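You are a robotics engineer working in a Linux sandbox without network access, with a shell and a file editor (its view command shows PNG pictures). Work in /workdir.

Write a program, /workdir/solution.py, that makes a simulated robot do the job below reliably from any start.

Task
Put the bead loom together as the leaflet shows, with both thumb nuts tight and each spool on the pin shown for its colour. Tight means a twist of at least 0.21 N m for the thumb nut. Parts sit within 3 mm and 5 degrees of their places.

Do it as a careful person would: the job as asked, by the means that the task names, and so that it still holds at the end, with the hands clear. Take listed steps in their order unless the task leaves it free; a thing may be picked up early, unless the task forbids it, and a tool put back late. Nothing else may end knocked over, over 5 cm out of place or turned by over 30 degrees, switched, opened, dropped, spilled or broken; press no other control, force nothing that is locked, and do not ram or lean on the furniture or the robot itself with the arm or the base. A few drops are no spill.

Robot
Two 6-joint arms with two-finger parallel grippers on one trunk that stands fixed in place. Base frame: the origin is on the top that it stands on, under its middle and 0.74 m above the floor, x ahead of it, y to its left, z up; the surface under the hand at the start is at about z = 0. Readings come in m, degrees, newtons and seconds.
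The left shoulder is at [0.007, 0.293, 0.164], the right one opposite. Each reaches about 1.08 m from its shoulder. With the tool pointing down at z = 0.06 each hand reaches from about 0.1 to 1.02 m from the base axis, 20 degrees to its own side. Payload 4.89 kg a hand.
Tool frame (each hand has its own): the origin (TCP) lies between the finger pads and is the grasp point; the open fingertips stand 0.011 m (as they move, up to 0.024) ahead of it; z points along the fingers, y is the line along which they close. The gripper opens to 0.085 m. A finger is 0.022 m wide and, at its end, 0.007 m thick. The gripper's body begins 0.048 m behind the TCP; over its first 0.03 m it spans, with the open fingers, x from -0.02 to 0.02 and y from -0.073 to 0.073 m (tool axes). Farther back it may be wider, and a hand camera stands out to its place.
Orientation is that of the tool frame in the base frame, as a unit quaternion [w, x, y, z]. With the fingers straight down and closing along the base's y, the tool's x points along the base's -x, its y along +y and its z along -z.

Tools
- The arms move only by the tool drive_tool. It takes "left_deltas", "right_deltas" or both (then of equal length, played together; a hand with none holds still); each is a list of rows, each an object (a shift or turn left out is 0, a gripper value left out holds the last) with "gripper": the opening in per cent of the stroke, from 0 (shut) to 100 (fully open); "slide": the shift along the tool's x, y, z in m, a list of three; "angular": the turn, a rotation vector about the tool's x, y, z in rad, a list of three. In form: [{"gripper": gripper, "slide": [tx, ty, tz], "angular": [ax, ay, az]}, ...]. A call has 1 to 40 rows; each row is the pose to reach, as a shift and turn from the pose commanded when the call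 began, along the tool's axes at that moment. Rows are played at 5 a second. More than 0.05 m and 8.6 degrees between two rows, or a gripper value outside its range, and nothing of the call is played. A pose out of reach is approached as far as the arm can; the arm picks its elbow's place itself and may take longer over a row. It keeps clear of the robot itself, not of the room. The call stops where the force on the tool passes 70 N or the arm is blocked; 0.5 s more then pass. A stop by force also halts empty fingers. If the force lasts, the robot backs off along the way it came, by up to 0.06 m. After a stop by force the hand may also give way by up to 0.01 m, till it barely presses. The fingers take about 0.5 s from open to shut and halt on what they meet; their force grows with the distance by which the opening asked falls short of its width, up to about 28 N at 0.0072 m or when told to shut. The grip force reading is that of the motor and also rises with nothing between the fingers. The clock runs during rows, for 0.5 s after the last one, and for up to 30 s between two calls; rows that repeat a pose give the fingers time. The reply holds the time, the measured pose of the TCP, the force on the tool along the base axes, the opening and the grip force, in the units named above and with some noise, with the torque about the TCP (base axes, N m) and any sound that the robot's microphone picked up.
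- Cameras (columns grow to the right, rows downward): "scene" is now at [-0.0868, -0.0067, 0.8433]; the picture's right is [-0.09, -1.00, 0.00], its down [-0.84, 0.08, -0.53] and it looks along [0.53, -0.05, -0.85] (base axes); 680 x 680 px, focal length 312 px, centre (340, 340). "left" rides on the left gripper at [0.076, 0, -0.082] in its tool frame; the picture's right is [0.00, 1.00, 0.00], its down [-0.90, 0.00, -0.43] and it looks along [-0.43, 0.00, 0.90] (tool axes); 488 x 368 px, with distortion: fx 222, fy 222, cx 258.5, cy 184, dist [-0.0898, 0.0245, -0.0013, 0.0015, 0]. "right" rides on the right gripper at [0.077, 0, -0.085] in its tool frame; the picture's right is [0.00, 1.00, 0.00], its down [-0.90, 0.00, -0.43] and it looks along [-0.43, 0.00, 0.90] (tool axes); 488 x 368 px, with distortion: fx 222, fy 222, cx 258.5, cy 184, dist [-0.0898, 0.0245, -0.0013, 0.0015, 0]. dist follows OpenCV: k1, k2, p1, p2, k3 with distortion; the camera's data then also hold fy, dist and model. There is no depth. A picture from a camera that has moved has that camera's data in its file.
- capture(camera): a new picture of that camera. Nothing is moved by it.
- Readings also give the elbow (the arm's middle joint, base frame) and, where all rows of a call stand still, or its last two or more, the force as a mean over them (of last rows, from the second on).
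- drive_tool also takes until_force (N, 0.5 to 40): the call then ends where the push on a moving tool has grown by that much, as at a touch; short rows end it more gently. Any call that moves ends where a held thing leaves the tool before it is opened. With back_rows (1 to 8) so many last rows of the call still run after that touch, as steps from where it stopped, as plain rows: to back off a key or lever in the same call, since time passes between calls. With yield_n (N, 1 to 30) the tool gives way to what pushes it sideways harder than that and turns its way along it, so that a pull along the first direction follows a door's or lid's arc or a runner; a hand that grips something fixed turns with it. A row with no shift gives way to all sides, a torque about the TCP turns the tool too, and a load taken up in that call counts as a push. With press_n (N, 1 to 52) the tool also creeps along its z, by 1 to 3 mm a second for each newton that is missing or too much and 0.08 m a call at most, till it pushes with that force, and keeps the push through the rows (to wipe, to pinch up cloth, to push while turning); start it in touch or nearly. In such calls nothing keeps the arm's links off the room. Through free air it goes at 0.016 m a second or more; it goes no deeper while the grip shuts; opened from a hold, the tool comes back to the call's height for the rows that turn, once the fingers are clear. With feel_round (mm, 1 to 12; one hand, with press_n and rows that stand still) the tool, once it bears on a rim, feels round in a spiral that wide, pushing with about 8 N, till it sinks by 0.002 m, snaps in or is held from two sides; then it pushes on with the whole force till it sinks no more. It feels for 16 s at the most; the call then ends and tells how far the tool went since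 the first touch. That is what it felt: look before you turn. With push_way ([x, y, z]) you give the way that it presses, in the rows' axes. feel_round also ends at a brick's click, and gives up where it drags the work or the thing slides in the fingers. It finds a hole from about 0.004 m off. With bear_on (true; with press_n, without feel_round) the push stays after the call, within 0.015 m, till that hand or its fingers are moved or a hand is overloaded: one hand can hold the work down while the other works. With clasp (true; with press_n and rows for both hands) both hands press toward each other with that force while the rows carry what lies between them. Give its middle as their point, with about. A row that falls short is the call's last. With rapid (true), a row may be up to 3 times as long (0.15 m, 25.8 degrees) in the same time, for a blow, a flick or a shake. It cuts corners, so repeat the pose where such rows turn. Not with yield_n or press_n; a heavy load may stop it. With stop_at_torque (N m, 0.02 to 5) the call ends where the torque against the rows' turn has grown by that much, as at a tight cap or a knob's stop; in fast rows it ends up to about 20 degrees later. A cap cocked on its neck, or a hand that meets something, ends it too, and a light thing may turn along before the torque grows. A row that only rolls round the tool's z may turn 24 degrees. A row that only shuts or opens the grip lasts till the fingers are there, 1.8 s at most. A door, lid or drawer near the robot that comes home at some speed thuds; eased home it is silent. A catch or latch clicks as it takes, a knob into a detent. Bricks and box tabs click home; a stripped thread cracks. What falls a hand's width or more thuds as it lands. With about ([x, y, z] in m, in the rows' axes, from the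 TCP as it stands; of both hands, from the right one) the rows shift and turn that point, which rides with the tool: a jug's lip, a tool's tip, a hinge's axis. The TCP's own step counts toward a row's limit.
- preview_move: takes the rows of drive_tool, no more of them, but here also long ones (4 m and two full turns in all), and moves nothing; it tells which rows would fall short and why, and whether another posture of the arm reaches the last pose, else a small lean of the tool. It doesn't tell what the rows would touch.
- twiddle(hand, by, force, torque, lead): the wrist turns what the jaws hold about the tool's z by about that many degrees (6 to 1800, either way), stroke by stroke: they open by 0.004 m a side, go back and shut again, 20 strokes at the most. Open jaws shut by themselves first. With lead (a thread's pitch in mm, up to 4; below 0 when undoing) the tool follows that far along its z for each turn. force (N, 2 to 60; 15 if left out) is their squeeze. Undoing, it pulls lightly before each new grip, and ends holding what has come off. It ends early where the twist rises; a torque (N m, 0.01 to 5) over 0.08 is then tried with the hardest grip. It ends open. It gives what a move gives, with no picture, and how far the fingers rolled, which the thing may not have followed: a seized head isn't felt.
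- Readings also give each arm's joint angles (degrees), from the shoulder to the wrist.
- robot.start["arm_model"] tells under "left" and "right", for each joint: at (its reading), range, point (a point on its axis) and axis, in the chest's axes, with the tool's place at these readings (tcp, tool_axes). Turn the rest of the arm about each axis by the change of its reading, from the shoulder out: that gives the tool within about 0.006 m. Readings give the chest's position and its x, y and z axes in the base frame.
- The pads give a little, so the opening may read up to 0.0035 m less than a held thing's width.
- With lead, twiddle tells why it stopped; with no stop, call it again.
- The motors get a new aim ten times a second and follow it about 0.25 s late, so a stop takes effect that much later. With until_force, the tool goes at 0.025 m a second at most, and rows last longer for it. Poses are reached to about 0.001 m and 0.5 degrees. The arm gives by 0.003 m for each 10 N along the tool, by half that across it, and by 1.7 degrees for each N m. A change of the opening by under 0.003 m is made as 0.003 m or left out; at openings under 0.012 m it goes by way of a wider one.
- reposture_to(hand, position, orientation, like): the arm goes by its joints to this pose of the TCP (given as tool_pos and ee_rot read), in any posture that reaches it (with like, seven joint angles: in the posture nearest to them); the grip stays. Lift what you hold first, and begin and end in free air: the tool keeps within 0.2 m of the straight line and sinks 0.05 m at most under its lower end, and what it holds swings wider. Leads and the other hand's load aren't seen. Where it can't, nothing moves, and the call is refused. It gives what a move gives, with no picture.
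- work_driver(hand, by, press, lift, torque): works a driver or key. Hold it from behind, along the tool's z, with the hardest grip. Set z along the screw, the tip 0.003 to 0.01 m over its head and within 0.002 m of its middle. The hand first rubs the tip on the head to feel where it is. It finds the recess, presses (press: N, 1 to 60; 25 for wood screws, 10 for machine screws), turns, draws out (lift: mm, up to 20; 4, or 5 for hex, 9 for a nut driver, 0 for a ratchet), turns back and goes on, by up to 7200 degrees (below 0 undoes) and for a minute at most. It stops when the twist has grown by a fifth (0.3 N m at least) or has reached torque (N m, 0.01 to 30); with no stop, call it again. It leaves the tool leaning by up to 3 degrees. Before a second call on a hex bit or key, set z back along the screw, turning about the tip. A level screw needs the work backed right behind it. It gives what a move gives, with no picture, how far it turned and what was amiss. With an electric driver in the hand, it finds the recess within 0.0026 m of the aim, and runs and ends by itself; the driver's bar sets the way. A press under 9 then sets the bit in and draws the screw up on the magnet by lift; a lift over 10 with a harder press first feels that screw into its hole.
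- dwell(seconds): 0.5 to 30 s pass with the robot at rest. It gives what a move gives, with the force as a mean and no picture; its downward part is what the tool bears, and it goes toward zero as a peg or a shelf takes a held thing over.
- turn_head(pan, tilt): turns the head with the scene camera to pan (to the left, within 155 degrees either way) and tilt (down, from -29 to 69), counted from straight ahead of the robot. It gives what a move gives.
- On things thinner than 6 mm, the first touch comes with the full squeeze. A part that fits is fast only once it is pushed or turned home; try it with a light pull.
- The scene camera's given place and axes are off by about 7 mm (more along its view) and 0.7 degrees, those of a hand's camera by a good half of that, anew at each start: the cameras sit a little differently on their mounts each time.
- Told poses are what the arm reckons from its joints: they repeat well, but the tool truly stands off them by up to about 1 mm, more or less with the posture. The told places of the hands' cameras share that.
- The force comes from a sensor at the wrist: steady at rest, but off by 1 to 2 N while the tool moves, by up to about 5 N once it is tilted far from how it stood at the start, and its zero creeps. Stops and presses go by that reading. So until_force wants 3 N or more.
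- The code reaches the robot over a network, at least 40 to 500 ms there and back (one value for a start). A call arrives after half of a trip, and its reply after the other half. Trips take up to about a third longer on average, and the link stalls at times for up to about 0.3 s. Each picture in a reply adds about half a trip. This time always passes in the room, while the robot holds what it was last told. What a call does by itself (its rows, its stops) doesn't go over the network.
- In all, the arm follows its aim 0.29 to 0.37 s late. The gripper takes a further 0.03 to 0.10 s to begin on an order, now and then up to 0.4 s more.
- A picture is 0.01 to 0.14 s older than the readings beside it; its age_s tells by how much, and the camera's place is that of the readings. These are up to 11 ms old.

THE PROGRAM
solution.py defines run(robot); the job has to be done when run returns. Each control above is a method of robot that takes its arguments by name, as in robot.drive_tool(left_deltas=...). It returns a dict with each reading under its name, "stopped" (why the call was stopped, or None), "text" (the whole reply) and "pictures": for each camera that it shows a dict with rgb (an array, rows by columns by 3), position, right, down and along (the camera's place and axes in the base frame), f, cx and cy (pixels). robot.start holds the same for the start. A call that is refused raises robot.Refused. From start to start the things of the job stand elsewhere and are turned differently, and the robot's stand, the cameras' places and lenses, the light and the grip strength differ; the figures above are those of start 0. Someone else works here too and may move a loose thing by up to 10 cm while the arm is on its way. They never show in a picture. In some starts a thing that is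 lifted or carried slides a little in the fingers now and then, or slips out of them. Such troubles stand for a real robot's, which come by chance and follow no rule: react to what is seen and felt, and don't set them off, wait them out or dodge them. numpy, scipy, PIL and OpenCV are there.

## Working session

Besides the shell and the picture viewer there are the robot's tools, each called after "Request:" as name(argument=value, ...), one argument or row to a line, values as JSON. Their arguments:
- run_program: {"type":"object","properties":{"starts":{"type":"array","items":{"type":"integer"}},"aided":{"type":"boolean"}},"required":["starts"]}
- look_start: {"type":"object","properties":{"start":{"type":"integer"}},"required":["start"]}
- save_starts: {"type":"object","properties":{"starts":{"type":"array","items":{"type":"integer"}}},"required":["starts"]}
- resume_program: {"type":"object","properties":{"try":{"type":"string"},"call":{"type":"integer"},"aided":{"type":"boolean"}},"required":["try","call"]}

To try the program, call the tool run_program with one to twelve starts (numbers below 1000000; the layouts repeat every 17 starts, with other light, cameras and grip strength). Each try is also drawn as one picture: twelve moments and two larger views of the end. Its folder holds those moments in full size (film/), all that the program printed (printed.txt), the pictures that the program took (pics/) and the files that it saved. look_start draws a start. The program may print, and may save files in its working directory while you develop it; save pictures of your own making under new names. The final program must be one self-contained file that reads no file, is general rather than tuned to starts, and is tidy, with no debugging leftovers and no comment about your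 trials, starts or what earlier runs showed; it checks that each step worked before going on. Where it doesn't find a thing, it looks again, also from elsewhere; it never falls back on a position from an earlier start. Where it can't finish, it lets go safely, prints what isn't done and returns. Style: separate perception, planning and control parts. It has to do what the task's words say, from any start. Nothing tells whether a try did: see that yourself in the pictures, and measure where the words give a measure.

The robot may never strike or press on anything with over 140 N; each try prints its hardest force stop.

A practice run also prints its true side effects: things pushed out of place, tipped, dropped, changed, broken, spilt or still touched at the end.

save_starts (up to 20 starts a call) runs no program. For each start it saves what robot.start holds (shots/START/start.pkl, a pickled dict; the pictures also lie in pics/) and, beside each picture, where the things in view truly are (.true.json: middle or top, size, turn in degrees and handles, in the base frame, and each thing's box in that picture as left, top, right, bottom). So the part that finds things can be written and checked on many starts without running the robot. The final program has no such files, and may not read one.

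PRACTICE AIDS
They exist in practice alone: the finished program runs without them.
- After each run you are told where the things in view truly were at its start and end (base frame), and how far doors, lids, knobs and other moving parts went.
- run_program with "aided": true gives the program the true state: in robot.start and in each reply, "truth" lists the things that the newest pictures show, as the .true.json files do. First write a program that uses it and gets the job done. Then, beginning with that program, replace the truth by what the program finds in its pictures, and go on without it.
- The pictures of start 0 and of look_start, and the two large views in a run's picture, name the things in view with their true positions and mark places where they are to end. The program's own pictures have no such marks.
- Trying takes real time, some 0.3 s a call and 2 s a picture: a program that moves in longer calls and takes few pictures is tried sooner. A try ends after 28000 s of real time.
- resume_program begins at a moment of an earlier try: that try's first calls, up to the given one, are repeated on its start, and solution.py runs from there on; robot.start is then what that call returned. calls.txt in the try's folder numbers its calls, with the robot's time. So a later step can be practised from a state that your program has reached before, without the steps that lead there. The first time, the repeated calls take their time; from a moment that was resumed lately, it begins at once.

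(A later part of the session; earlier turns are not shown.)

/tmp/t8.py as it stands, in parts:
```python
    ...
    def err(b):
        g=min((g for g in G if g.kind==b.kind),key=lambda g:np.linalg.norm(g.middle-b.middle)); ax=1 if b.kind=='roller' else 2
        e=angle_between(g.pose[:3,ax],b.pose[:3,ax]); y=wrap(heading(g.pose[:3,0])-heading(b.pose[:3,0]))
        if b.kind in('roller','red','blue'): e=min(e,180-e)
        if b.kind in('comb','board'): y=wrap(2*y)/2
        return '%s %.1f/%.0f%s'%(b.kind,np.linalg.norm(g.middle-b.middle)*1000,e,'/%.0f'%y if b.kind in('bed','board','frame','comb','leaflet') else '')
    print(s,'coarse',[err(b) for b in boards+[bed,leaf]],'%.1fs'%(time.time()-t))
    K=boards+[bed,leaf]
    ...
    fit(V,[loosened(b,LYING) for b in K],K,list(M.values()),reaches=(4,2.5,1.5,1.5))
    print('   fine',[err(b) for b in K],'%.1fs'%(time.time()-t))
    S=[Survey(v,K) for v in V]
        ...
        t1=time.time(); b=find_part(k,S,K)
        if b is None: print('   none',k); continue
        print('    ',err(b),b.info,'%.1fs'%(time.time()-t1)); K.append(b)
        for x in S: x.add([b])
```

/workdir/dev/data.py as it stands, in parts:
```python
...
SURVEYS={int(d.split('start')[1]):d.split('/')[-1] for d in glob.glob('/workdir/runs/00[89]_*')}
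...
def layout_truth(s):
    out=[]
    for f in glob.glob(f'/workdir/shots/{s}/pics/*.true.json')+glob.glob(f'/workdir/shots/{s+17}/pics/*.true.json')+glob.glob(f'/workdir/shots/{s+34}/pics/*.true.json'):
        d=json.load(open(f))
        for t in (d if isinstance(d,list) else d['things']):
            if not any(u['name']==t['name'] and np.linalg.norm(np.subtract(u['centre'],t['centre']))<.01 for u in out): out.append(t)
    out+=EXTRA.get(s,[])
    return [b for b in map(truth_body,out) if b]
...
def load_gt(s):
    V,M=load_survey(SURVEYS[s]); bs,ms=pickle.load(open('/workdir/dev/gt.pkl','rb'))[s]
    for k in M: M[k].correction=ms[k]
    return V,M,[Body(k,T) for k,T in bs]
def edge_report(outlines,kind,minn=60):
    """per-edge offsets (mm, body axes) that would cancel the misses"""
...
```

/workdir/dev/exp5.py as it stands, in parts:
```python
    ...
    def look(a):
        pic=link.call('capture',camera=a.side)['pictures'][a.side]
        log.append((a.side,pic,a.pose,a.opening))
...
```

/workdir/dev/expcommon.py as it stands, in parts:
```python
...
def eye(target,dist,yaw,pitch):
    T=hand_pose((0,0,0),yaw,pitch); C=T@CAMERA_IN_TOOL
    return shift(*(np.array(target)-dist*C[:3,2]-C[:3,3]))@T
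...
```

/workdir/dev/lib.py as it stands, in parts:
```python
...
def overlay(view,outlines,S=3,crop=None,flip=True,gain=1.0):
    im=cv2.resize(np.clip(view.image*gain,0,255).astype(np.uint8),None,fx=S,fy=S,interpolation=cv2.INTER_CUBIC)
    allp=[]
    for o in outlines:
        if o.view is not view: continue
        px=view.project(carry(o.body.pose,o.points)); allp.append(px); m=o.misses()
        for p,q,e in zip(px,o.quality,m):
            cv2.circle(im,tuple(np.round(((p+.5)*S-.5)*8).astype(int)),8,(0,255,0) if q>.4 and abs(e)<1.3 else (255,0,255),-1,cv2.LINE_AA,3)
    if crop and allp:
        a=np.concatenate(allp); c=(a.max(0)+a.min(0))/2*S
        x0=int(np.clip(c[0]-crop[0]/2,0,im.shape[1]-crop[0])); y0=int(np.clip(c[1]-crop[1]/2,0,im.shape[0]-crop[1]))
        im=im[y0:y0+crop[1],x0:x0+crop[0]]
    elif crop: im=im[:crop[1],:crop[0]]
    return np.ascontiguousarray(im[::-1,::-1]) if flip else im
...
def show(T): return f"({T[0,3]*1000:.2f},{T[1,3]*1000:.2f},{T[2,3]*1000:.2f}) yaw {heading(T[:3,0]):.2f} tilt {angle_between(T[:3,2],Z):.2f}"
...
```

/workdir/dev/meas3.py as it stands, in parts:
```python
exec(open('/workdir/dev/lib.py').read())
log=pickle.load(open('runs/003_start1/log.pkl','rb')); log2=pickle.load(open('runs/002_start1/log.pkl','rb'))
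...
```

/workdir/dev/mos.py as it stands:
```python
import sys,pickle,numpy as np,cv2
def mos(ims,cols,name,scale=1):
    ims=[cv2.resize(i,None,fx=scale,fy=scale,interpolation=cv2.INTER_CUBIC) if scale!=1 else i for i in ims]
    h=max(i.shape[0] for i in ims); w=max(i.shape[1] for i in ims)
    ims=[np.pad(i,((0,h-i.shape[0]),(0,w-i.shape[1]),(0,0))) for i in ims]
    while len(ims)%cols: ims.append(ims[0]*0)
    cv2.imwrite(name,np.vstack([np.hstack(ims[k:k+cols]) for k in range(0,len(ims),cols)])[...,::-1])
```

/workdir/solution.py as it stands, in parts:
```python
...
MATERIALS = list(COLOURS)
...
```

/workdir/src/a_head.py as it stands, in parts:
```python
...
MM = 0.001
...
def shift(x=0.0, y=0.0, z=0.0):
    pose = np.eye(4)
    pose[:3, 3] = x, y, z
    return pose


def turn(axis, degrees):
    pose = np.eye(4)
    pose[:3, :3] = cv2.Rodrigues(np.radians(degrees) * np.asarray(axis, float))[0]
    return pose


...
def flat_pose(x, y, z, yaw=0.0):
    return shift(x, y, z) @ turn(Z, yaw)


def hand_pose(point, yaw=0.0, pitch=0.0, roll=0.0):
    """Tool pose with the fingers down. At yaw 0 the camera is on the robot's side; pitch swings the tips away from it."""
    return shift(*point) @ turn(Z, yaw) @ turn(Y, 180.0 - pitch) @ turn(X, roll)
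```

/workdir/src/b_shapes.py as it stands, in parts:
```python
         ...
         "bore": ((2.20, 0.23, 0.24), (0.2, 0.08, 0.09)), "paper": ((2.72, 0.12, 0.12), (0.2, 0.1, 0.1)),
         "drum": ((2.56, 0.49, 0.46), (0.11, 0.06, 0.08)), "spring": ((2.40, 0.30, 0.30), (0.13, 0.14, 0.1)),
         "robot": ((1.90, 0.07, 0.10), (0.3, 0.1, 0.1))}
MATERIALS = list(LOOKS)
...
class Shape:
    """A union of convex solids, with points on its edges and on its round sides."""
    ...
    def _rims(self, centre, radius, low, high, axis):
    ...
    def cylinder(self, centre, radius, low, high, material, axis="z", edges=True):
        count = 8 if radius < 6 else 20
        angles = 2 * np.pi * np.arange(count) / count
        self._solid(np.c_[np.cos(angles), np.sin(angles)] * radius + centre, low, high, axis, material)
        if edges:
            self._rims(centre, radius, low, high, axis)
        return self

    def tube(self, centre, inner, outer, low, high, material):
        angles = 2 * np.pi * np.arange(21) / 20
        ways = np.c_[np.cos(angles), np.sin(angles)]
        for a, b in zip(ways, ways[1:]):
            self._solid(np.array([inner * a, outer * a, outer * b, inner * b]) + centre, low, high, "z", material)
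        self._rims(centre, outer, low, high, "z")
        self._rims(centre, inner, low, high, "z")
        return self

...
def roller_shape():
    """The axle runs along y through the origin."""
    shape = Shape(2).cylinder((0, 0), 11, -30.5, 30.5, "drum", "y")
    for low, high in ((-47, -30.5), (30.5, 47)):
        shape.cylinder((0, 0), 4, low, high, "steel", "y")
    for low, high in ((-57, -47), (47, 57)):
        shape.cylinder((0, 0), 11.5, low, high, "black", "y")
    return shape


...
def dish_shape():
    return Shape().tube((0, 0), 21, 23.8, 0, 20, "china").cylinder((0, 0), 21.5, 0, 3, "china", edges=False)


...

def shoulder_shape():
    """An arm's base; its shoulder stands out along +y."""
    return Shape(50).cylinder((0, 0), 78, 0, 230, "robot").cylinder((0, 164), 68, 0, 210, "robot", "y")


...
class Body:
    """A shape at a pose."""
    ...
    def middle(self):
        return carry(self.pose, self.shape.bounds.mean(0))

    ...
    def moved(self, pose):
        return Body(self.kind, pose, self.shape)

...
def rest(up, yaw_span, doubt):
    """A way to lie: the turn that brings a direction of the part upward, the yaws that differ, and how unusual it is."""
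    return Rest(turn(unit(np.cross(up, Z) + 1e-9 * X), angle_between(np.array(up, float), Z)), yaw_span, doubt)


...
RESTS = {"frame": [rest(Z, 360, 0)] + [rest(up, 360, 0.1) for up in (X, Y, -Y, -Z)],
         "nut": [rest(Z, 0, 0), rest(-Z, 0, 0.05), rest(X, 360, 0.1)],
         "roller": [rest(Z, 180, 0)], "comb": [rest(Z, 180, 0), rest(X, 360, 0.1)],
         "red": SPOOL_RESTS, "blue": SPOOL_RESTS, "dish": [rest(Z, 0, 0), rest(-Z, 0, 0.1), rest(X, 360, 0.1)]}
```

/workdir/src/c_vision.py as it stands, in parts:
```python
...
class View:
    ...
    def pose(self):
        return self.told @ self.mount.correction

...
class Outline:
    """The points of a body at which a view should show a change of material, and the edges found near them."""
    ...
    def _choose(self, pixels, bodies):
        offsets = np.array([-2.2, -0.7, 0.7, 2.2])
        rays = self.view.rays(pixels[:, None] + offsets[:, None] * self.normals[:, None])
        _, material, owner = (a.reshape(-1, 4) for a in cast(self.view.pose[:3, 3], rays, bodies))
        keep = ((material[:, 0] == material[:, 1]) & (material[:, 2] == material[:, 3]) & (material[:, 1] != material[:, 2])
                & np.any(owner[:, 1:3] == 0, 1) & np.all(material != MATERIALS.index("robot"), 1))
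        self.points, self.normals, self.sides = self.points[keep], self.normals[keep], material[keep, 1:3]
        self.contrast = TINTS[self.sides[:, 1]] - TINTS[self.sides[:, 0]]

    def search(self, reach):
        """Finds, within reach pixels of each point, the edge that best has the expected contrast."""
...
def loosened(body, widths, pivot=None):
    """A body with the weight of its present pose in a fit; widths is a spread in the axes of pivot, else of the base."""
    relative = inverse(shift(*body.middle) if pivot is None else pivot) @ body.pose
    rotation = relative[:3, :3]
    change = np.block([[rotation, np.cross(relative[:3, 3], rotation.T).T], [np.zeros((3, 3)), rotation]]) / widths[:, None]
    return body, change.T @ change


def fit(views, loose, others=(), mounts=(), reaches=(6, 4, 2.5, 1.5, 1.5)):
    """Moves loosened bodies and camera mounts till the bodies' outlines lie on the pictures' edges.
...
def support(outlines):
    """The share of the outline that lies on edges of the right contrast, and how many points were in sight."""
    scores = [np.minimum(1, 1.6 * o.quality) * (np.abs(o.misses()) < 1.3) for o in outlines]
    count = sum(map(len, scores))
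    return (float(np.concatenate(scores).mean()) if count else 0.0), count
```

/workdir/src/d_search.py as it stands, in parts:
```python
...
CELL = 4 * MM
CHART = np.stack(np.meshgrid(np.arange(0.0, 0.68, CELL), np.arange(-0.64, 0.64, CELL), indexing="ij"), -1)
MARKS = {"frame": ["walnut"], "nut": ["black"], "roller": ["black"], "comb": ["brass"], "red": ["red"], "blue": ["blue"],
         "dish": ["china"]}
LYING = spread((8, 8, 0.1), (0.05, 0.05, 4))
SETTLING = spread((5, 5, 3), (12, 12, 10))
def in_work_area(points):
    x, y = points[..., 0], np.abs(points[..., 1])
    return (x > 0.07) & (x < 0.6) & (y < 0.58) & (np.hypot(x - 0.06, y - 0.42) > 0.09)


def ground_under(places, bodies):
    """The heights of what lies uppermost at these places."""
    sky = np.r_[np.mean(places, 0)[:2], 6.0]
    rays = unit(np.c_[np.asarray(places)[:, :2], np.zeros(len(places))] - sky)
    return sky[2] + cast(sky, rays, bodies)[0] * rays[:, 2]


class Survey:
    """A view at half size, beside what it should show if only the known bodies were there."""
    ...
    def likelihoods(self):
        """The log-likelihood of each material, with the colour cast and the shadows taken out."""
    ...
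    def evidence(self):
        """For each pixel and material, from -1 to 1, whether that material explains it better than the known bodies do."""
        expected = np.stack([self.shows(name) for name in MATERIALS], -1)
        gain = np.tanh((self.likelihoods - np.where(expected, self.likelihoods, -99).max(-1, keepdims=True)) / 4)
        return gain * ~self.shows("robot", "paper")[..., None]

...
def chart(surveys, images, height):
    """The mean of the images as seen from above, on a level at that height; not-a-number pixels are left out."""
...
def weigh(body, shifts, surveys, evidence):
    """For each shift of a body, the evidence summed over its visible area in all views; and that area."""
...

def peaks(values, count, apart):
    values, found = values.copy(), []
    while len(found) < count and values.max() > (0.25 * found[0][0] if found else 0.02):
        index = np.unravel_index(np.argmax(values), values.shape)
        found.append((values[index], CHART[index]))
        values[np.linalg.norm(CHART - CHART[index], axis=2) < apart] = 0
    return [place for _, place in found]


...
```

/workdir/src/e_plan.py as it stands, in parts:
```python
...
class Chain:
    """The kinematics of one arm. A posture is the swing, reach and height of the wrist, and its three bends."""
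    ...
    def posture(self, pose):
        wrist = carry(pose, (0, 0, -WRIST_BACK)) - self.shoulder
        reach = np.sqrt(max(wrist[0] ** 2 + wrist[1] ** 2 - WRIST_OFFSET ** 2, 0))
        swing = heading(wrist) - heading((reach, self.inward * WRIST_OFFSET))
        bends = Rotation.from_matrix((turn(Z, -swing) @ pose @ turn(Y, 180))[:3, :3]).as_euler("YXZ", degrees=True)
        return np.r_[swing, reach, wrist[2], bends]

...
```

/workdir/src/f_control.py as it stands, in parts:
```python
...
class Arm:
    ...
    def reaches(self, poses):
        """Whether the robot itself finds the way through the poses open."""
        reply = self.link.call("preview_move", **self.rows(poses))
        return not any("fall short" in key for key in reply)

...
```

```bash
cd /workdir; cat > /tmp/t11.py <<'EOF'
exec(open('/workdir/dev/lib.py').read()); exec(open('/workdir/dev/data.py').read())
def shoulder(side,T):
    ch=Chain(np.array([.06,.42 if side=='left' else -.42,.164]))
    return Body('shoulder',flat_pose(*ch.shoulder[:2],0,ch.posture(T)[0]+90-90*ch.inward))
ims=[]
for a in sys.argv[1:]:
    s,kind=a.split(':'); s=int(s)
    V,M,G=load_gt(s)
    for v in V: v.blockers.append(shoulder(v.side,v.blockers[0].pose))
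    order=['bed','board','leaflet','frame','roller','comb','red','blue','dish','nut']
    K=[g for g in G if order.index(g.kind)<order.index(kind)]
    S=[Survey(v,K) for v in V]
    ev=[x.evidence() for x in S]
    marks=[np.maximum(g[...,MATERIALS.index(MARKS[kind][0])],0) for g in ev]
    values=np.maximum(*(chart(S,marks,h) for h in (.012,.03)))*in_work_area(CHART)
    im=cv2.resize(np.clip(values*300,0,255).astype(np.uint8)[::-1,::-1],None,fx=2,fy=2,interpolation=cv2.INTER_NEAREST); im=cv2.cvtColor(im,8)
    for g in G:
        if g.kind==kind:
            c=g.middle; cv2.circle(im,(int(im.shape[1]-(c[1]+.64)/CELL*2),int(im.shape[0]-c[0]/CELL*2)),int(g.radius/CELL*2)+3,(0,255,0),1)
    cv2.putText(im,a,(5,15),0,.5,(0,255,255)); ims.append(im)
rows=[np.hstack(ims[i:i+2]) for i in range(0,len(ims),2)]
cv2.imwrite('/tmp/a.png',np.vstack(rows))
EOF
python3 /tmp/t11.py 1:blue 2:nut 4:roller 10:roller 14:dish 15:dish 16:nut 3:blue
```

```text
(no output)
```

View /tmp/a.png

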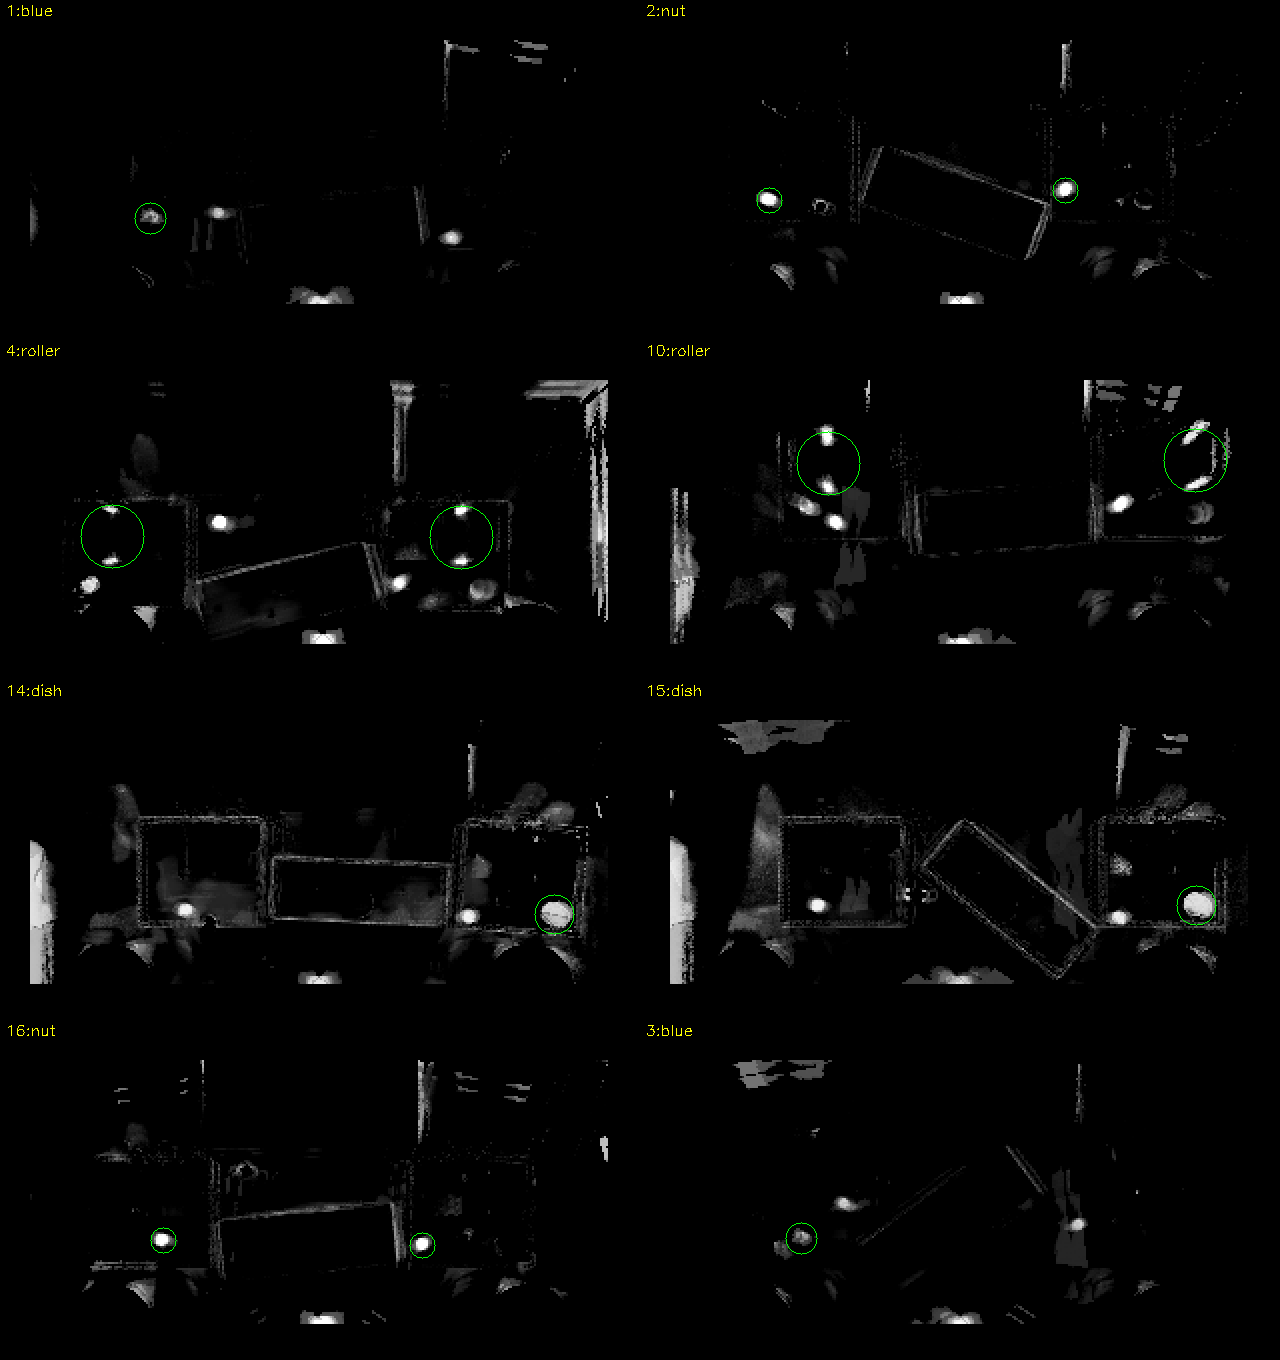

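```bash
cd /workdir; python3 - <<'EOF'
p='src/d_search.py'; s=open(p).read()
a=s.index('def peaks')
s=s[:a]+'''def likely_places(kind, surveys, evidence, region):
    """Places at which a blob of the kind's telltale material stands out, the clearest first."""
    name, size, count = MARKS[kind]
    material = MATERIALS.index(name)
    marks = [np.maximum(gains[..., material], 0) * np.exp((survey.likelihoods[..., material] - survey.likelihoods.max(-1)) / 3)
             for survey, gains in zip(surveys, evidence)]
    values = np.maximum(*(chart(surveys, marks, height) for height in (0.012, 0.03)))
    values = cv2.GaussianBlur(values, (0, 0), size / 4 / CELL) - cv2.GaussianBlur(values, (0, 0), size / 1.5 / CELL)
    values *= in_work_area(CHART) & region
    places, least = [], max(0.01, 0.2 * values.max())
    while len(places) < count and values.max() > least:
        places.append(CHART[np.unravel_index(np.argmax(values), values.shape)])
        values[np.linalg.norm(CHART - places[-1], axis=2) < size] = 0
    return places


def resting(kind, orientation, place, ground):
    """A body that lies turned like this on a level, with its middle over the place."""
    body = Body(kind, orientation)
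    return body.moved(shift(*(place[:2] - body.middle[:2]), ground - body.bottom) @ orientation)


def guess_near(kind, place, way, surveys, evidence, known):
    """The body near the place that lies this way and best explains the evidence, with its score."""
    steps = np.arange(-6, 7) * (Body(kind, np.eye(4)).radius / 9 if kind != "roller" else 2 * MM)
    grid = np.stack(np.meshgrid(steps, steps), -1).reshape(-1, 2)
    grounds = [body for body in known if body.kind in GROUNDS]
    options = []
    for yaw in np.arange(0, way.yaw_span or 1, 8 if kind in ("roller", "comb") else 20):
        orientation = turn(Z, yaw) @ way.turn
        centre = place + (0.052 * orientation[:2, 1] if kind == "roller" else 0)
        body, shifts = resting(kind, orientation, centre, 0.0), np.c_[grid, ground_under(centre + grid, grounds)]
        totals, _ = weigh(body, shifts, surveys, evidence)
        options.append((totals.max() * (1 - way.doubt), body.moved(shift(*shifts[totals.argmax()]) @ body.pose), way))
    return max(options, key=lambda option: option[0])


def settle(body, views, known, reaches=(6, 4, 2.5, 1.5)):
    """Fits a loose body as lying level, or freely if that is clearly better. Returns the support."""
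    fit(views, [loosened(body, LYING)], known, reaches=reaches)
    level = support(fit(views, [loosened(body, LYING)], known, reaches=reaches[-3:]))
    tilted = body.moved(body.pose)
    free = support(fit(views, [loosened(tilted, SETTLING)], [b for b in known if b is not body], reaches=reaches))
    if free[0] > level[0] + 0.08 and tilted.bottom > -3 * MM:
        body.pose = tilted.pose
        return free
    return level


Finding = namedtuple("Finding", "score body share sight")


def find_part(kind, surveys, known, region=True):
    """The part of that kind which best explains what the known bodies leave unexplained; None if there is none."""
    evidence, views = [survey.evidence() for survey in surveys], [survey.view for survey in surveys]
    places, findings = likely_places(kind, surveys, evidence, region), []
    for ways, enough in ((RESTS[kind][:1], 0.7), (RESTS[kind][1:], 0.45)):
        guesses = [guess_near(kind, place, way, surveys, evidence, known) for place in places for way in ways]
        for _, body, way in sorted(guesses, key=lambda guess: -guess[0])[:3]:
            share, count = settle(body, views, known)
            (total,), (area,) = weigh(body, np.zeros((1, 3)), surveys, evidence)
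            body.info = (round(total * 1e6), round(float(total / max(area, 1e-9)), 2), round(share, 2), count)
            if count > 25 and total > 0.2 * area:
                findings.append(Finding(total * share * (1 - way.doubt), body, share, count))
                if share > 0.8:
                    break
        best = max(findings, key=lambda finding: finding.score, default=None)
        if best and best.share > enough:
            return best.body
    return None
'''
s=s.replace('''MARKS = {"frame": ["walnut"], "nut": ["black"], "roller": ["black"], "comb": ["brass"], "red": ["red"], "blue": ["blue"],
         "dish": ["china"]}''','''GROUNDS = ("bed", "board")
# The telltale material of each kind of part, the size of its patch, and how many such patches are worth a closer look.
MARKS = {"frame": ("walnut", 0.085, 3), "nut": ("black", 0.028, 4), "roller": ("black", 0.022, 8), "comb": ("brass", 0.05, 4),
         "red": ("red", 0.03, 3), "blue": ("blue", 0.03, 4), "dish": ("china", 0.045, 4)}''')
s=s.replace("return (x > 0.07) & (x < 0.6) & (y < 0.58) & (np.hypot(x - 0.06, y - 0.42) > 0.09)","return (x > 0.05) & (x < 0.6) & (y < 0.58) & (np.hypot(x - 0.06, y - 0.42) > 0.09) & (np.hypot(x, y) > 0.11)")
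open(p,'w').write(s)
p='src/b_shapes.py'; s=open(p).read()
s=s.replace('''"nut": [rest(Z, 0, 0), rest(-Z, 0, 0.05), rest(X, 360, 0.1)],
         "roller": [rest(Z, 180, 0)]''','''"nut": [rest(Z, 0, 0), rest(-Z, 0, 0.05)] + [rest((1, 0, up), 360, 0.1) for up in (1.5, 0.5, 0, -0.5)],
         "roller": [rest(Z, 360, 0)]''')
open(p,'w').write(s)
p='/tmp/t8.py'; s=open(p).read()
s=s.replace("    for v in V: v.blockers.append(shoulder(v.side,v.blockers[0].pose))","    for v in V: v.blockers+= [shoulder(v.side,v.blockers[0].pose), shoulder('right',hand_pose((.36,-.38,.28),0)) if v.side=='left' else shoulder('left',hand_pose((.36,.38,.28),-90))]")
s=s.replace("print('   fine',[err(b) for b in K],'%.1fs'%(time.time()-t))","out=[]")
s=s.replace("print(s,'coarse',[err(b) for b in boards+[bed,leaf]],'%.1fs'%(time.time()-t))","")
s=s.replace("print('   none',k); continue","print(s,'   none',k); continue")
s=s.replace("print('    ',err(b),b.info,'%.1fs'%(time.time()-t1));","print(s,err(b),b.info,'%.1fs'%(time.time()-t1));")
s+="    print(s,'total %.0fs'%(time.time()-t))\n"
open(p,'w').write(s)
EOF
cat > /tmp/all8.sh <<'EOF'
(python3 /tmp/t8.py 0 1 2 3 4 5 6 7 > /tmp/o1.txt 2>&1 &  python3 /tmp/t8.py 8 9 10 11 12 14 15 16 > /tmp/o2.txt 2>&1; wait); cat /tmp/o1.txt /tmp/o2.txt | awk '/total/{t=t" "$3; next} /none|Error|File/{print; next} {split($3,a,"/"); if (a[1]>2.0 || a[2]>4 || a[3]>3 || a[3]<-3) print} END{print t}'
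EOF
export OMP_NUM_THREADS=1; bash /tmp/all8.sh
```

```text
5 dish 1.3/179 (2707, 0.38, 0.85, 182) 1.2s
7 comb 3.1/2/1 (3905, 0.62, 0.75, 689) 1.3s
7 dish 9.6/87 (2613, 0.52, 0.56, 207) 1.7s
8    none roller
10 roller 2.3/1 (2104, 0.45, 0.57, 482) 3.6s
10 comb 5.0/2/0 (1587, 0.44, 0.64, 266) 1.2s
12 nut 2.9/122 (2889, 0.88, 0.83, 366) 2.8s
15 comb 2.1/1/0 (3278, 0.62, 0.73, 504) 1.3s
15 dish 2.1/1 (1886, 0.32, 0.53, 239) 1.2s
16 dish 2.7/1 (4763, 0.57, 0.63, 349) 2.1s
 24s 23s 23s 27s 21s 22s 24s 21s 21s 19s 21s 25s 26s 24s 21s 26s
```

```bash
cd /workdir; cat > /tmp/t12.py <<'EOF'
exec(open('/workdir/dev/lib.py').read()); exec(open('/workdir/dev/data.py').read())
rows=[]
for a in sys.argv[1:]:
    s,kind,i=a.split(':'); s=int(s)
    V,M,G=load_gt(s)
    b=sorted([g for g in G if g.kind==kind],key=lambda g:-g.middle[1])[int(i)]
    print(a,show(b.pose))
    os_=[Outline(v,b,G) for v in V]
    for o in os_: o.search(2.5)
    print(support(os_))
    os_=sorted(os_,key=lambda o:-len(o.points))[:4]
    rows.append(np.hstack([overlay(o.view,[o],S=4,crop=(340,260)) for o in os_]))
cv2.imwrite('/tmp/a.png',np.vstack(rows)[...,::-1])
EOF
python3 /tmp/t12.py 5:dish:0 7:dish:0 16:dish:0 12:nut:1 8:roller:0; grep -h "^8\|^12 nut" /tmp/o2.txt
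```

```text
5:dish:0 (329.15,-422.31,10.02) yaw -90.00 tilt 1.54
(0.6777585143159132, 307)
7:dish:0 (180.22,-422.66,10.39) yaw -90.00 tilt 0.23
(0.5402539327245179, 233)
16:dish:0 (228.12,-371.00,11.32) yaw -90.01 tilt 1.36
(0.6564912595092075, 343)
12:nut:1 (206.00,-222.99,8.68) yaw -1.76 tilt 60.99
(0.5913113256763477, 338)
8:roller:0 (274.13,272.55,20.91) yaw 88.97 tilt 0.02
(0.6515822911678122, 1322)
8 frame 0.4/0/0 (38646, 0.77, 0.86, 1703) 1.5s
8 frame 0.6/0/-0 (33097, 0.74, 0.84, 1538) 1.2s
8 roller 1.3/2 (2943, 0.46, 0.63, 565) 3.7s
8    none roller
8 comb 0.8/1/-0 (3643, 0.61, 0.74, 700) 1.3s
8 comb 0.6/0/-0 (2835, 0.7, 0.69, 360) 1.7s
8 red 0.5/2 (1978, 0.51, 0.95, 438) 0.3s
8 blue 1.4/2 (3172, 0.65, 0.92, 492) 0.4s
8 dish 1.0/1 (2911, 0.42, 0.7, 290) 1.1s
8 nut 0.3/1 (3524, 0.83, 0.98, 395) 0.4s
8 nut 0.4/0 (2493, 0.69, 0.91, 306) 0.4s
8 total 21s
12 nut 2.9/122 (2889, 0.88, 0.83, 366) 2.8s
12 nut 0.6/1 (1670, 0.66, 0.97, 234) 0.3s
```

View /tmp/a.png

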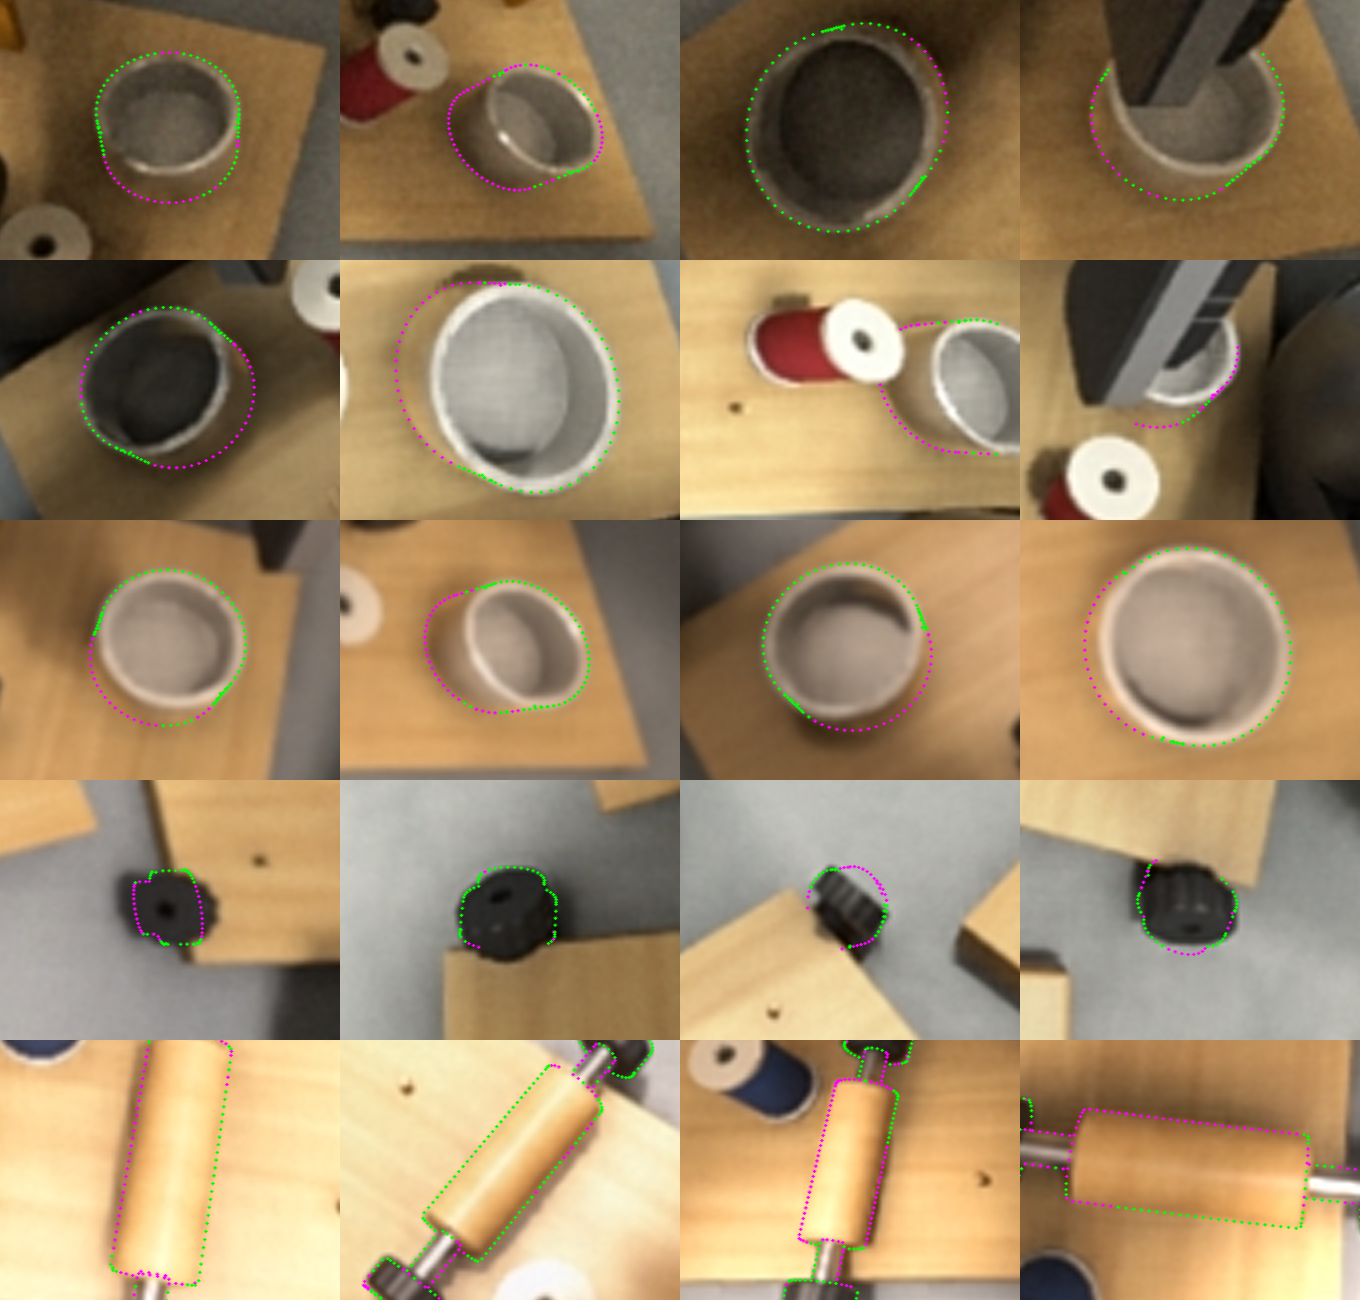

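```bash
cd /workdir; python3 - <<'EOF'
p='src/b_shapes.py'; s=open(p).read()
s=s.replace('''         "robot": (''','''         "rim": ((2.70, 0.13, 0.14), (0.1, 0.06, 0.07)), "glaze": ((2.50, 0.28, 0.26), (0.15, 0.15, 0.14)),
         "robot": (''')
s=s.replace('''    def tube(self, centre, inner, outer, low, high, material):''','''    def tube(self, centre, inner, outer, low, high, material, edges=True):''')
s=s.replace('''        self._rims(centre, outer, low, high, "z")
        self._rims(centre, inner, low, high, "z")
''','''        for radius in (outer, inner) if edges else ():
            self._rims(centre, radius, low, high, "z")
''')
s=s.replace('''    return Shape().tube((0, 0), 21, 23.8, 0, 20, "china").cylinder((0, 0), 21.5, 0, 3, "china", edges=False)''',
'''    shape = Shape().tube((0, 0), 21.2, 23.9, 19.6, 20, "rim").cylinder((0, 0), 23.9, 0, 0.4, "rim")
    shape.tube((0, 0), 21.3, 22.5, 0.4, 19.6, "china", edges=False).tube((0, 0), 22.5, 23.8, 0.4, 19.6, "glaze", edges=False)
    return shape.cylinder((0, 0), 21.5, 0.4, 3, "china", edges=False)''')
open(p,'w').write(s)
p='src/c_vision.py'; s=open(p).read()
s=s.replace('''        keep = ((material[:, 0] == material[:, 1]) & (material[:, 2] == material[:, 3]) & (material[:, 1] != material[:, 2])
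                & np.any(owner[:, 1:3] == 0, 1) & np.all(material != MATERIALS.index("robot"), 1))
''','''        robot, glaze, rim = (np.any(material == MATERIALS.index(name), 1) for name in ("robot", "glaze", "rim"))
        keep = ((material[:, 0] == material[:, 1]) & (material[:, 2] == material[:, 3]) & (material[:, 1] != material[:, 2])
                & np.any(owner[:, 1:3] == 0, 1) & ~robot & (rim | ~glaze))
''')
open(p,'w').write(s)
EOF
cat > /tmp/t13.py <<'EOF'
exec(open('/workdir/dev/lib.py').read()); exec(open('/workdir/dev/data.py').read())
allo=[]
for s in sorted(SURVEYS):
    V,M,G=load_gt(s)
    b=[g for g in G if g.kind=='dish'][0]; 
    t=[g for g in layout_truth(s) if g.kind=='dish'][0]
    b.pose=flat_pose(*b.pose[:2,3],.009)
    o=fit(V,[loosened(b,LYING)],G); allo+=o
    print(s,(b.pose[:3,3]-t.pose[:3,3])*1000,support(o))
edge_report(allo,'dish',20)
EOF
python3 /tmp/t13.py
```

```text
0 [-0.0626 -0.2615  0.0337] (0.9912824034690857, 432)
1 [-0.509  -0.9017  0.0319] (1.0, 450)
2 [1.032  0.8439 0.0274] (0.8678331971168518, 406)
3 [-0.0312 -0.1623  0.0127] (0.8272722959518433, 404)
4 [0.0058 0.4045 0.014 ] (0.9996166825294495, 405)
5 [-0.1116 -0.8936 -0.0214] (0.9876998662948608, 335)
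6 [-1.0277 -0.6711  0.0292] (0.9914926886558533, 345)
7 [-0.2438 -1.3894  0.0025] (0.9762804508209229, 321)
8 [ 0.9838 -0.3436  0.0052] (0.9471041560173035, 378)
9 [ 1.1753 -1.0949  0.0281] (0.9767534732818604, 419)
10 [ 0.815  -1.3878  0.015 ] (0.9652334451675415, 317)
11 [ 0.2365 -0.9145  0.0322] (0.9926620125770569, 381)
12 [-0.2414 -1.0627  0.0091] (0.9819279909133911, 347)
14 [ 0.4973 -0.0662 -0.0069] (0.9798716306686401, 366)
15 [ 0.3611 -1.5225  0.05  ] (0.9734622240066528, 380)
16 [-1.11    0.7051  0.0282] (0.9789870381355286, 387)
   dish rim -0.0 0.0 0.2 23.9 41 [ 0.01  0.01 -0.  ]
   dish rim -0.0 0.0 19.8 23.9 5764 [ 0.02  0.08 -0.  ]
   dish side 21.2 44 [-0.26 -0.   -0.  ]
   dish side 23.9 67 [ 0.12 -0.   -0.  ]
```

```bash
cd /workdir; export OMP_NUM_THREADS=1; bash /tmp/all8.sh; cat /tmp/o1.txt /tmp/o2.txt | grep -v total | awk '{gsub(/[(),]/,""); k=$2; if(!(k in m)||$5<m[k])m[k]=$5; if(!(k in sp)||$6<sp[k])sp[k]=$6; if(!(k in c)||$7<c[k])c[k]=$7} END{for(k in m)print k,m[k],sp[k],c[k]}'; cat > /tmp/t14.py <<'EOF'
exec(open('/workdir/dev/lib.py').read()); exec(open('/workdir/dev/data.py').read())
V,M,G=load_gt(8)
K=[g for g in G if g.kind in('bed','board','leaflet','frame')]
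S=[Survey(v,K) for v in V]; ev=[x.evidence() for x in S]
for g in G:
    if g.kind=='roller': print(show(g.pose),weigh(g,np.zeros((1,3)),S,ev))
for p in likely_places('roller',S,ev,True):
    sc,b,_=guess_near('roller',p,RESTS['roller'][0],S,ev,K); print(p,sc,show(b.pose))
EOF
python3 /tmp/t14.py
```

```text
7 comb 3.1/2/1 (3905, 0.62, 0.75, 689) 1.2s
8    none roller
10 roller 2.3/1 (2104, 0.45, 0.57, 482) 3.9s
10 comb 5.0/2/0 (1587, 0.44, 0.64, 266) 1.5s
12 nut 2.9/122 (2889, 0.88, 0.83, 366) 2.8s
15 comb 2.1/1/0 (3278, 0.62, 0.73, 504) 1.4s
16 dish 2.5/1 (5655, 0.68, 0.98, 388) 0.5s
 25s 23s 25s 27s 22s 22s 24s 20s 22s 20s 22s 26s 26s 24s 22s 25s
none   
dish 0.45 0.82 316
nut 0.66 0.7 234
red 0.46 0.87 438
comb 0.44 0.59 266
roller 0.25 0.47 482
frame 0.5 0.78 1279
blue 0.26 0.67 211
(274.13,272.55,20.91) yaw 88.97 tilt 0.02 (array([0.0009]), array([0.0132]))
(386.45,-433.58,21.33) yaw -91.11 tilt 1.53 (array([0.0029]), array([0.0065]))
[ 0.252 -0.304] -0.0015870549239838127 (271.79,-358.86,20.50) yaw -160.00 tilt 0.00
[0.224 0.272] 0.0009398968474271897 (275.97,273.81,20.42) yaw -88.00 tilt 0.00
[0.324 0.272] 0.0009592667404365542 (274.03,271.81,20.42) yaw 88.00 tilt 0.00
[0.416 0.072] -0.0003220538402271271 (473.97,73.81,11.50) yaw -88.00 tilt 0.00
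[ 0.436 -0.432] 0.0030471047811603553 (388.03,-434.19,20.37) yaw 88.00 tilt 0.00
[ 0.336 -0.436] 0.0029611266311895855 (387.97,-432.19,20.37) yaw -88.00 tilt 0.00
[ 0.452 -0.448] 0.003068197827277184 (388.03,-434.19,20.37) yaw 88.00 tilt 0.00
[0.212 0.54 ] 0.00041201244946241386 (174.44,596.10,11.50) yaw 32.00 tilt 0.00
```

```bash
cd /workdir; sed -i 's/"drum": ((2.56, 0.49, 0.46), (0.11, 0.06, 0.08))/"drum": ((2.56, 0.48, 0.44), (0.11, 0.1, 0.13))/' src/b_shapes.py; python3 /tmp/t14.py | head -2; python3 /tmp/t12.py 7:comb:0 7:comb:1 10:comb:0 10:comb:1; grep -h "^7 comb\|^10 comb" /tmp/o?.txt
```

```text
(274.13,272.55,20.91) yaw 88.97 tilt 0.02 (array([0.0018]), array([0.0132]))
(386.45,-433.58,21.33) yaw -91.11 tilt 1.53 (array([0.0022]), array([0.0065]))
7:comb:0 (286.60,380.40,9.09) yaw -90.72 tilt 3.28
(0.7428050577587817, 742)
7:comb:1 (286.37,-450.76,11.43) yaw -89.77 tilt 2.37
(0.7838562192162499, 680)
10:comb:0 (432.42,329.42,8.59) yaw -88.66 tilt 1.38
(0.7291270706872331, 748)
10:comb:1 (436.25,-501.04,8.99) yaw -90.70 tilt 1.54
(0.4729601495265961, 250)
7 comb 3.1/2/1 (3905, 0.62, 0.75, 689) 1.2s
7 comb 0.6/3/-0 (3423, 0.62, 0.76, 665) 0.7s
10 comb 0.2/1/0 (2987, 0.46, 0.75, 739) 1.6s
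10 comb 5.0/2/0 (1587, 0.44, 0.64, 266) 1.5sTraceback (most recent call last):
  File "/tmp/t12.py", line 12, in <module>
    rows.append(np.hstack([overlay(o.view,[o],S=4,crop=(340,260)) for o in os_]))
                           ~~~~~~~^^^^^^^^^^^^^^^^^^^^^^^^^^^^^^^
  File "<string>", line 17, in overlay
    return umr_maximum(a, axis, None, out, keepdims, initial, where)
ValueError: zero-size array to reduction operation maximum which has no identity
```

View /tmp/a.png

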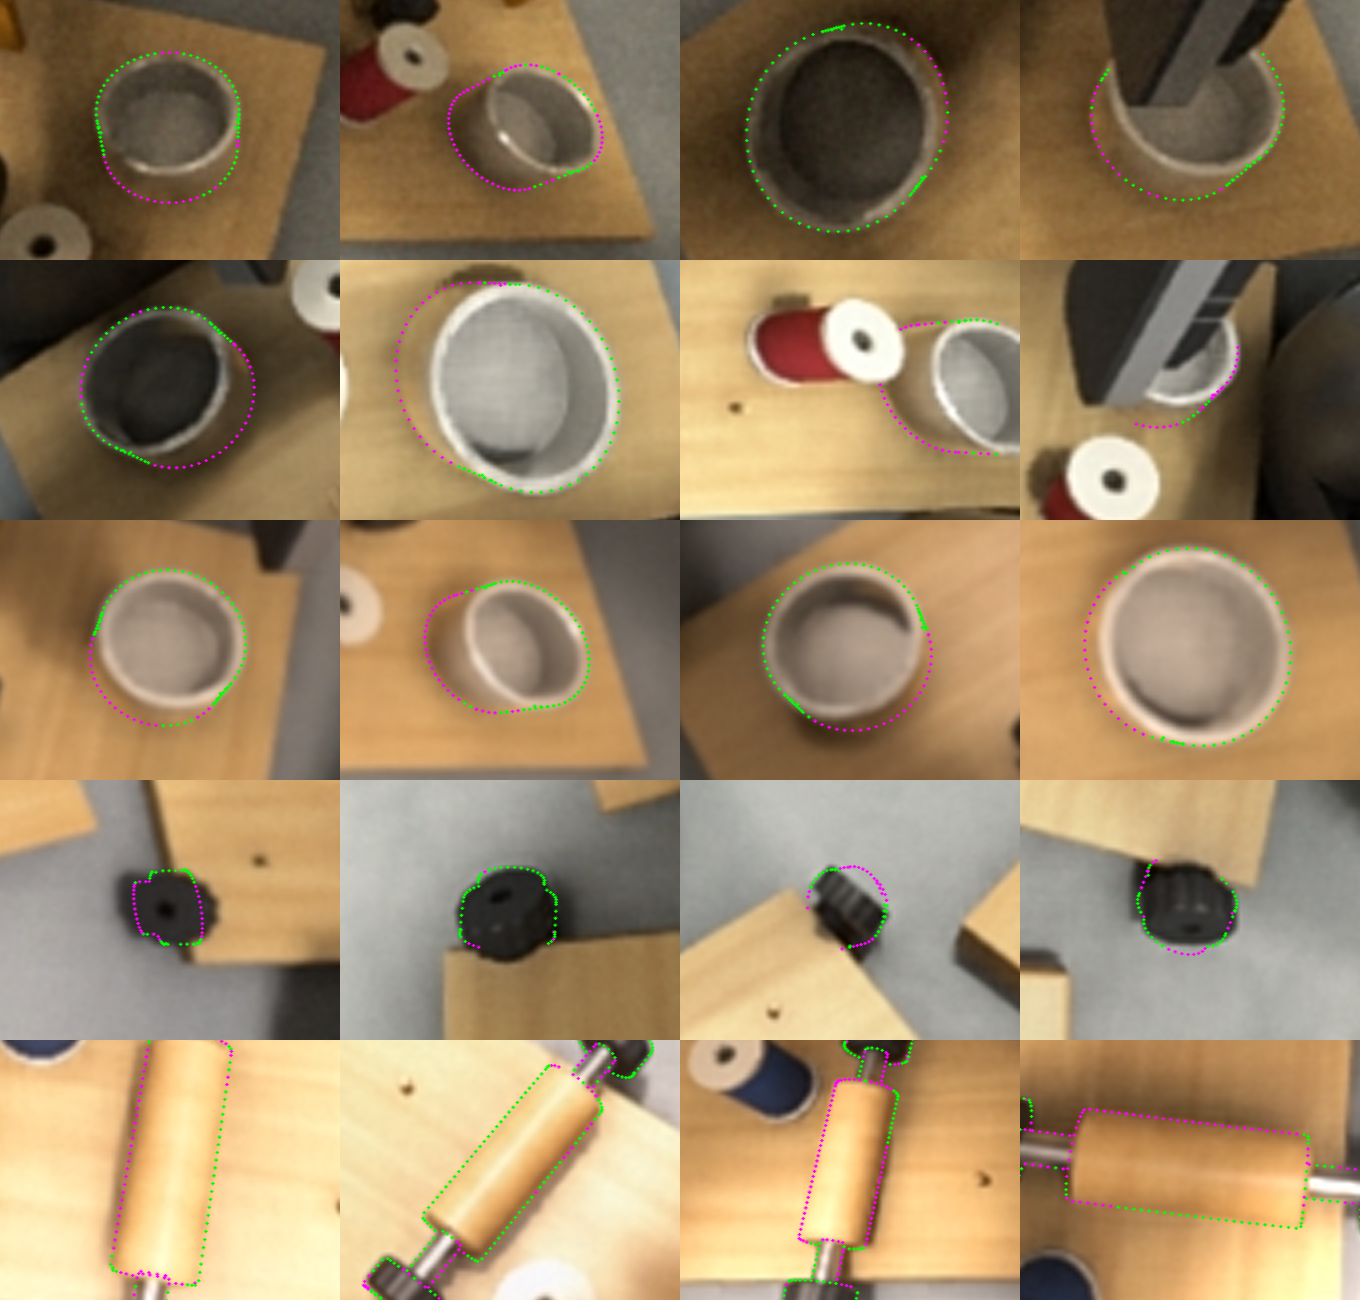

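```bash
cd /workdir; python3 - <<'EOF'
p='src/b_shapes.py'; s=open(p).read()
s=s.replace('''"drum": ((2.56, 0.48, 0.44), (0.11, 0.1, 0.13)), ''','').replace('30.5, "drum", "y")','30.5, "pine", "y")')
open(p,'w').write(s)
p='dev/lib.py'; s=open(p).read()
s=s.replace("if o.view is not view: continue","if o.view is not view or not len(o.points): continue")
open(p,'w').write(s)
EOF
python3 /tmp/t14.py | head -2; python3 /tmp/t12.py 7:comb:0 7:comb:1 10:comb:0 10:comb:1
```

```text
(274.13,272.55,20.91) yaw 88.97 tilt 0.02 (array([0.003]), array([0.0132]))
(386.45,-433.58,21.33) yaw -91.11 tilt 1.53 (array([0.0009]), array([0.0065]))
7:comb:0 (286.60,380.40,9.09) yaw -90.72 tilt 3.28
(0.7428050577587817, 742)
7:comb:1 (286.37,-450.76,11.43) yaw -89.77 tilt 2.37
(0.7643809422751731, 697)
10:comb:0 (432.42,329.42,8.59) yaw -88.66 tilt 1.38
(0.7291270706872331, 748)
10:comb:1 (436.25,-501.04,8.99) yaw -90.70 tilt 1.54
(0.4718643524665606, 253)
```

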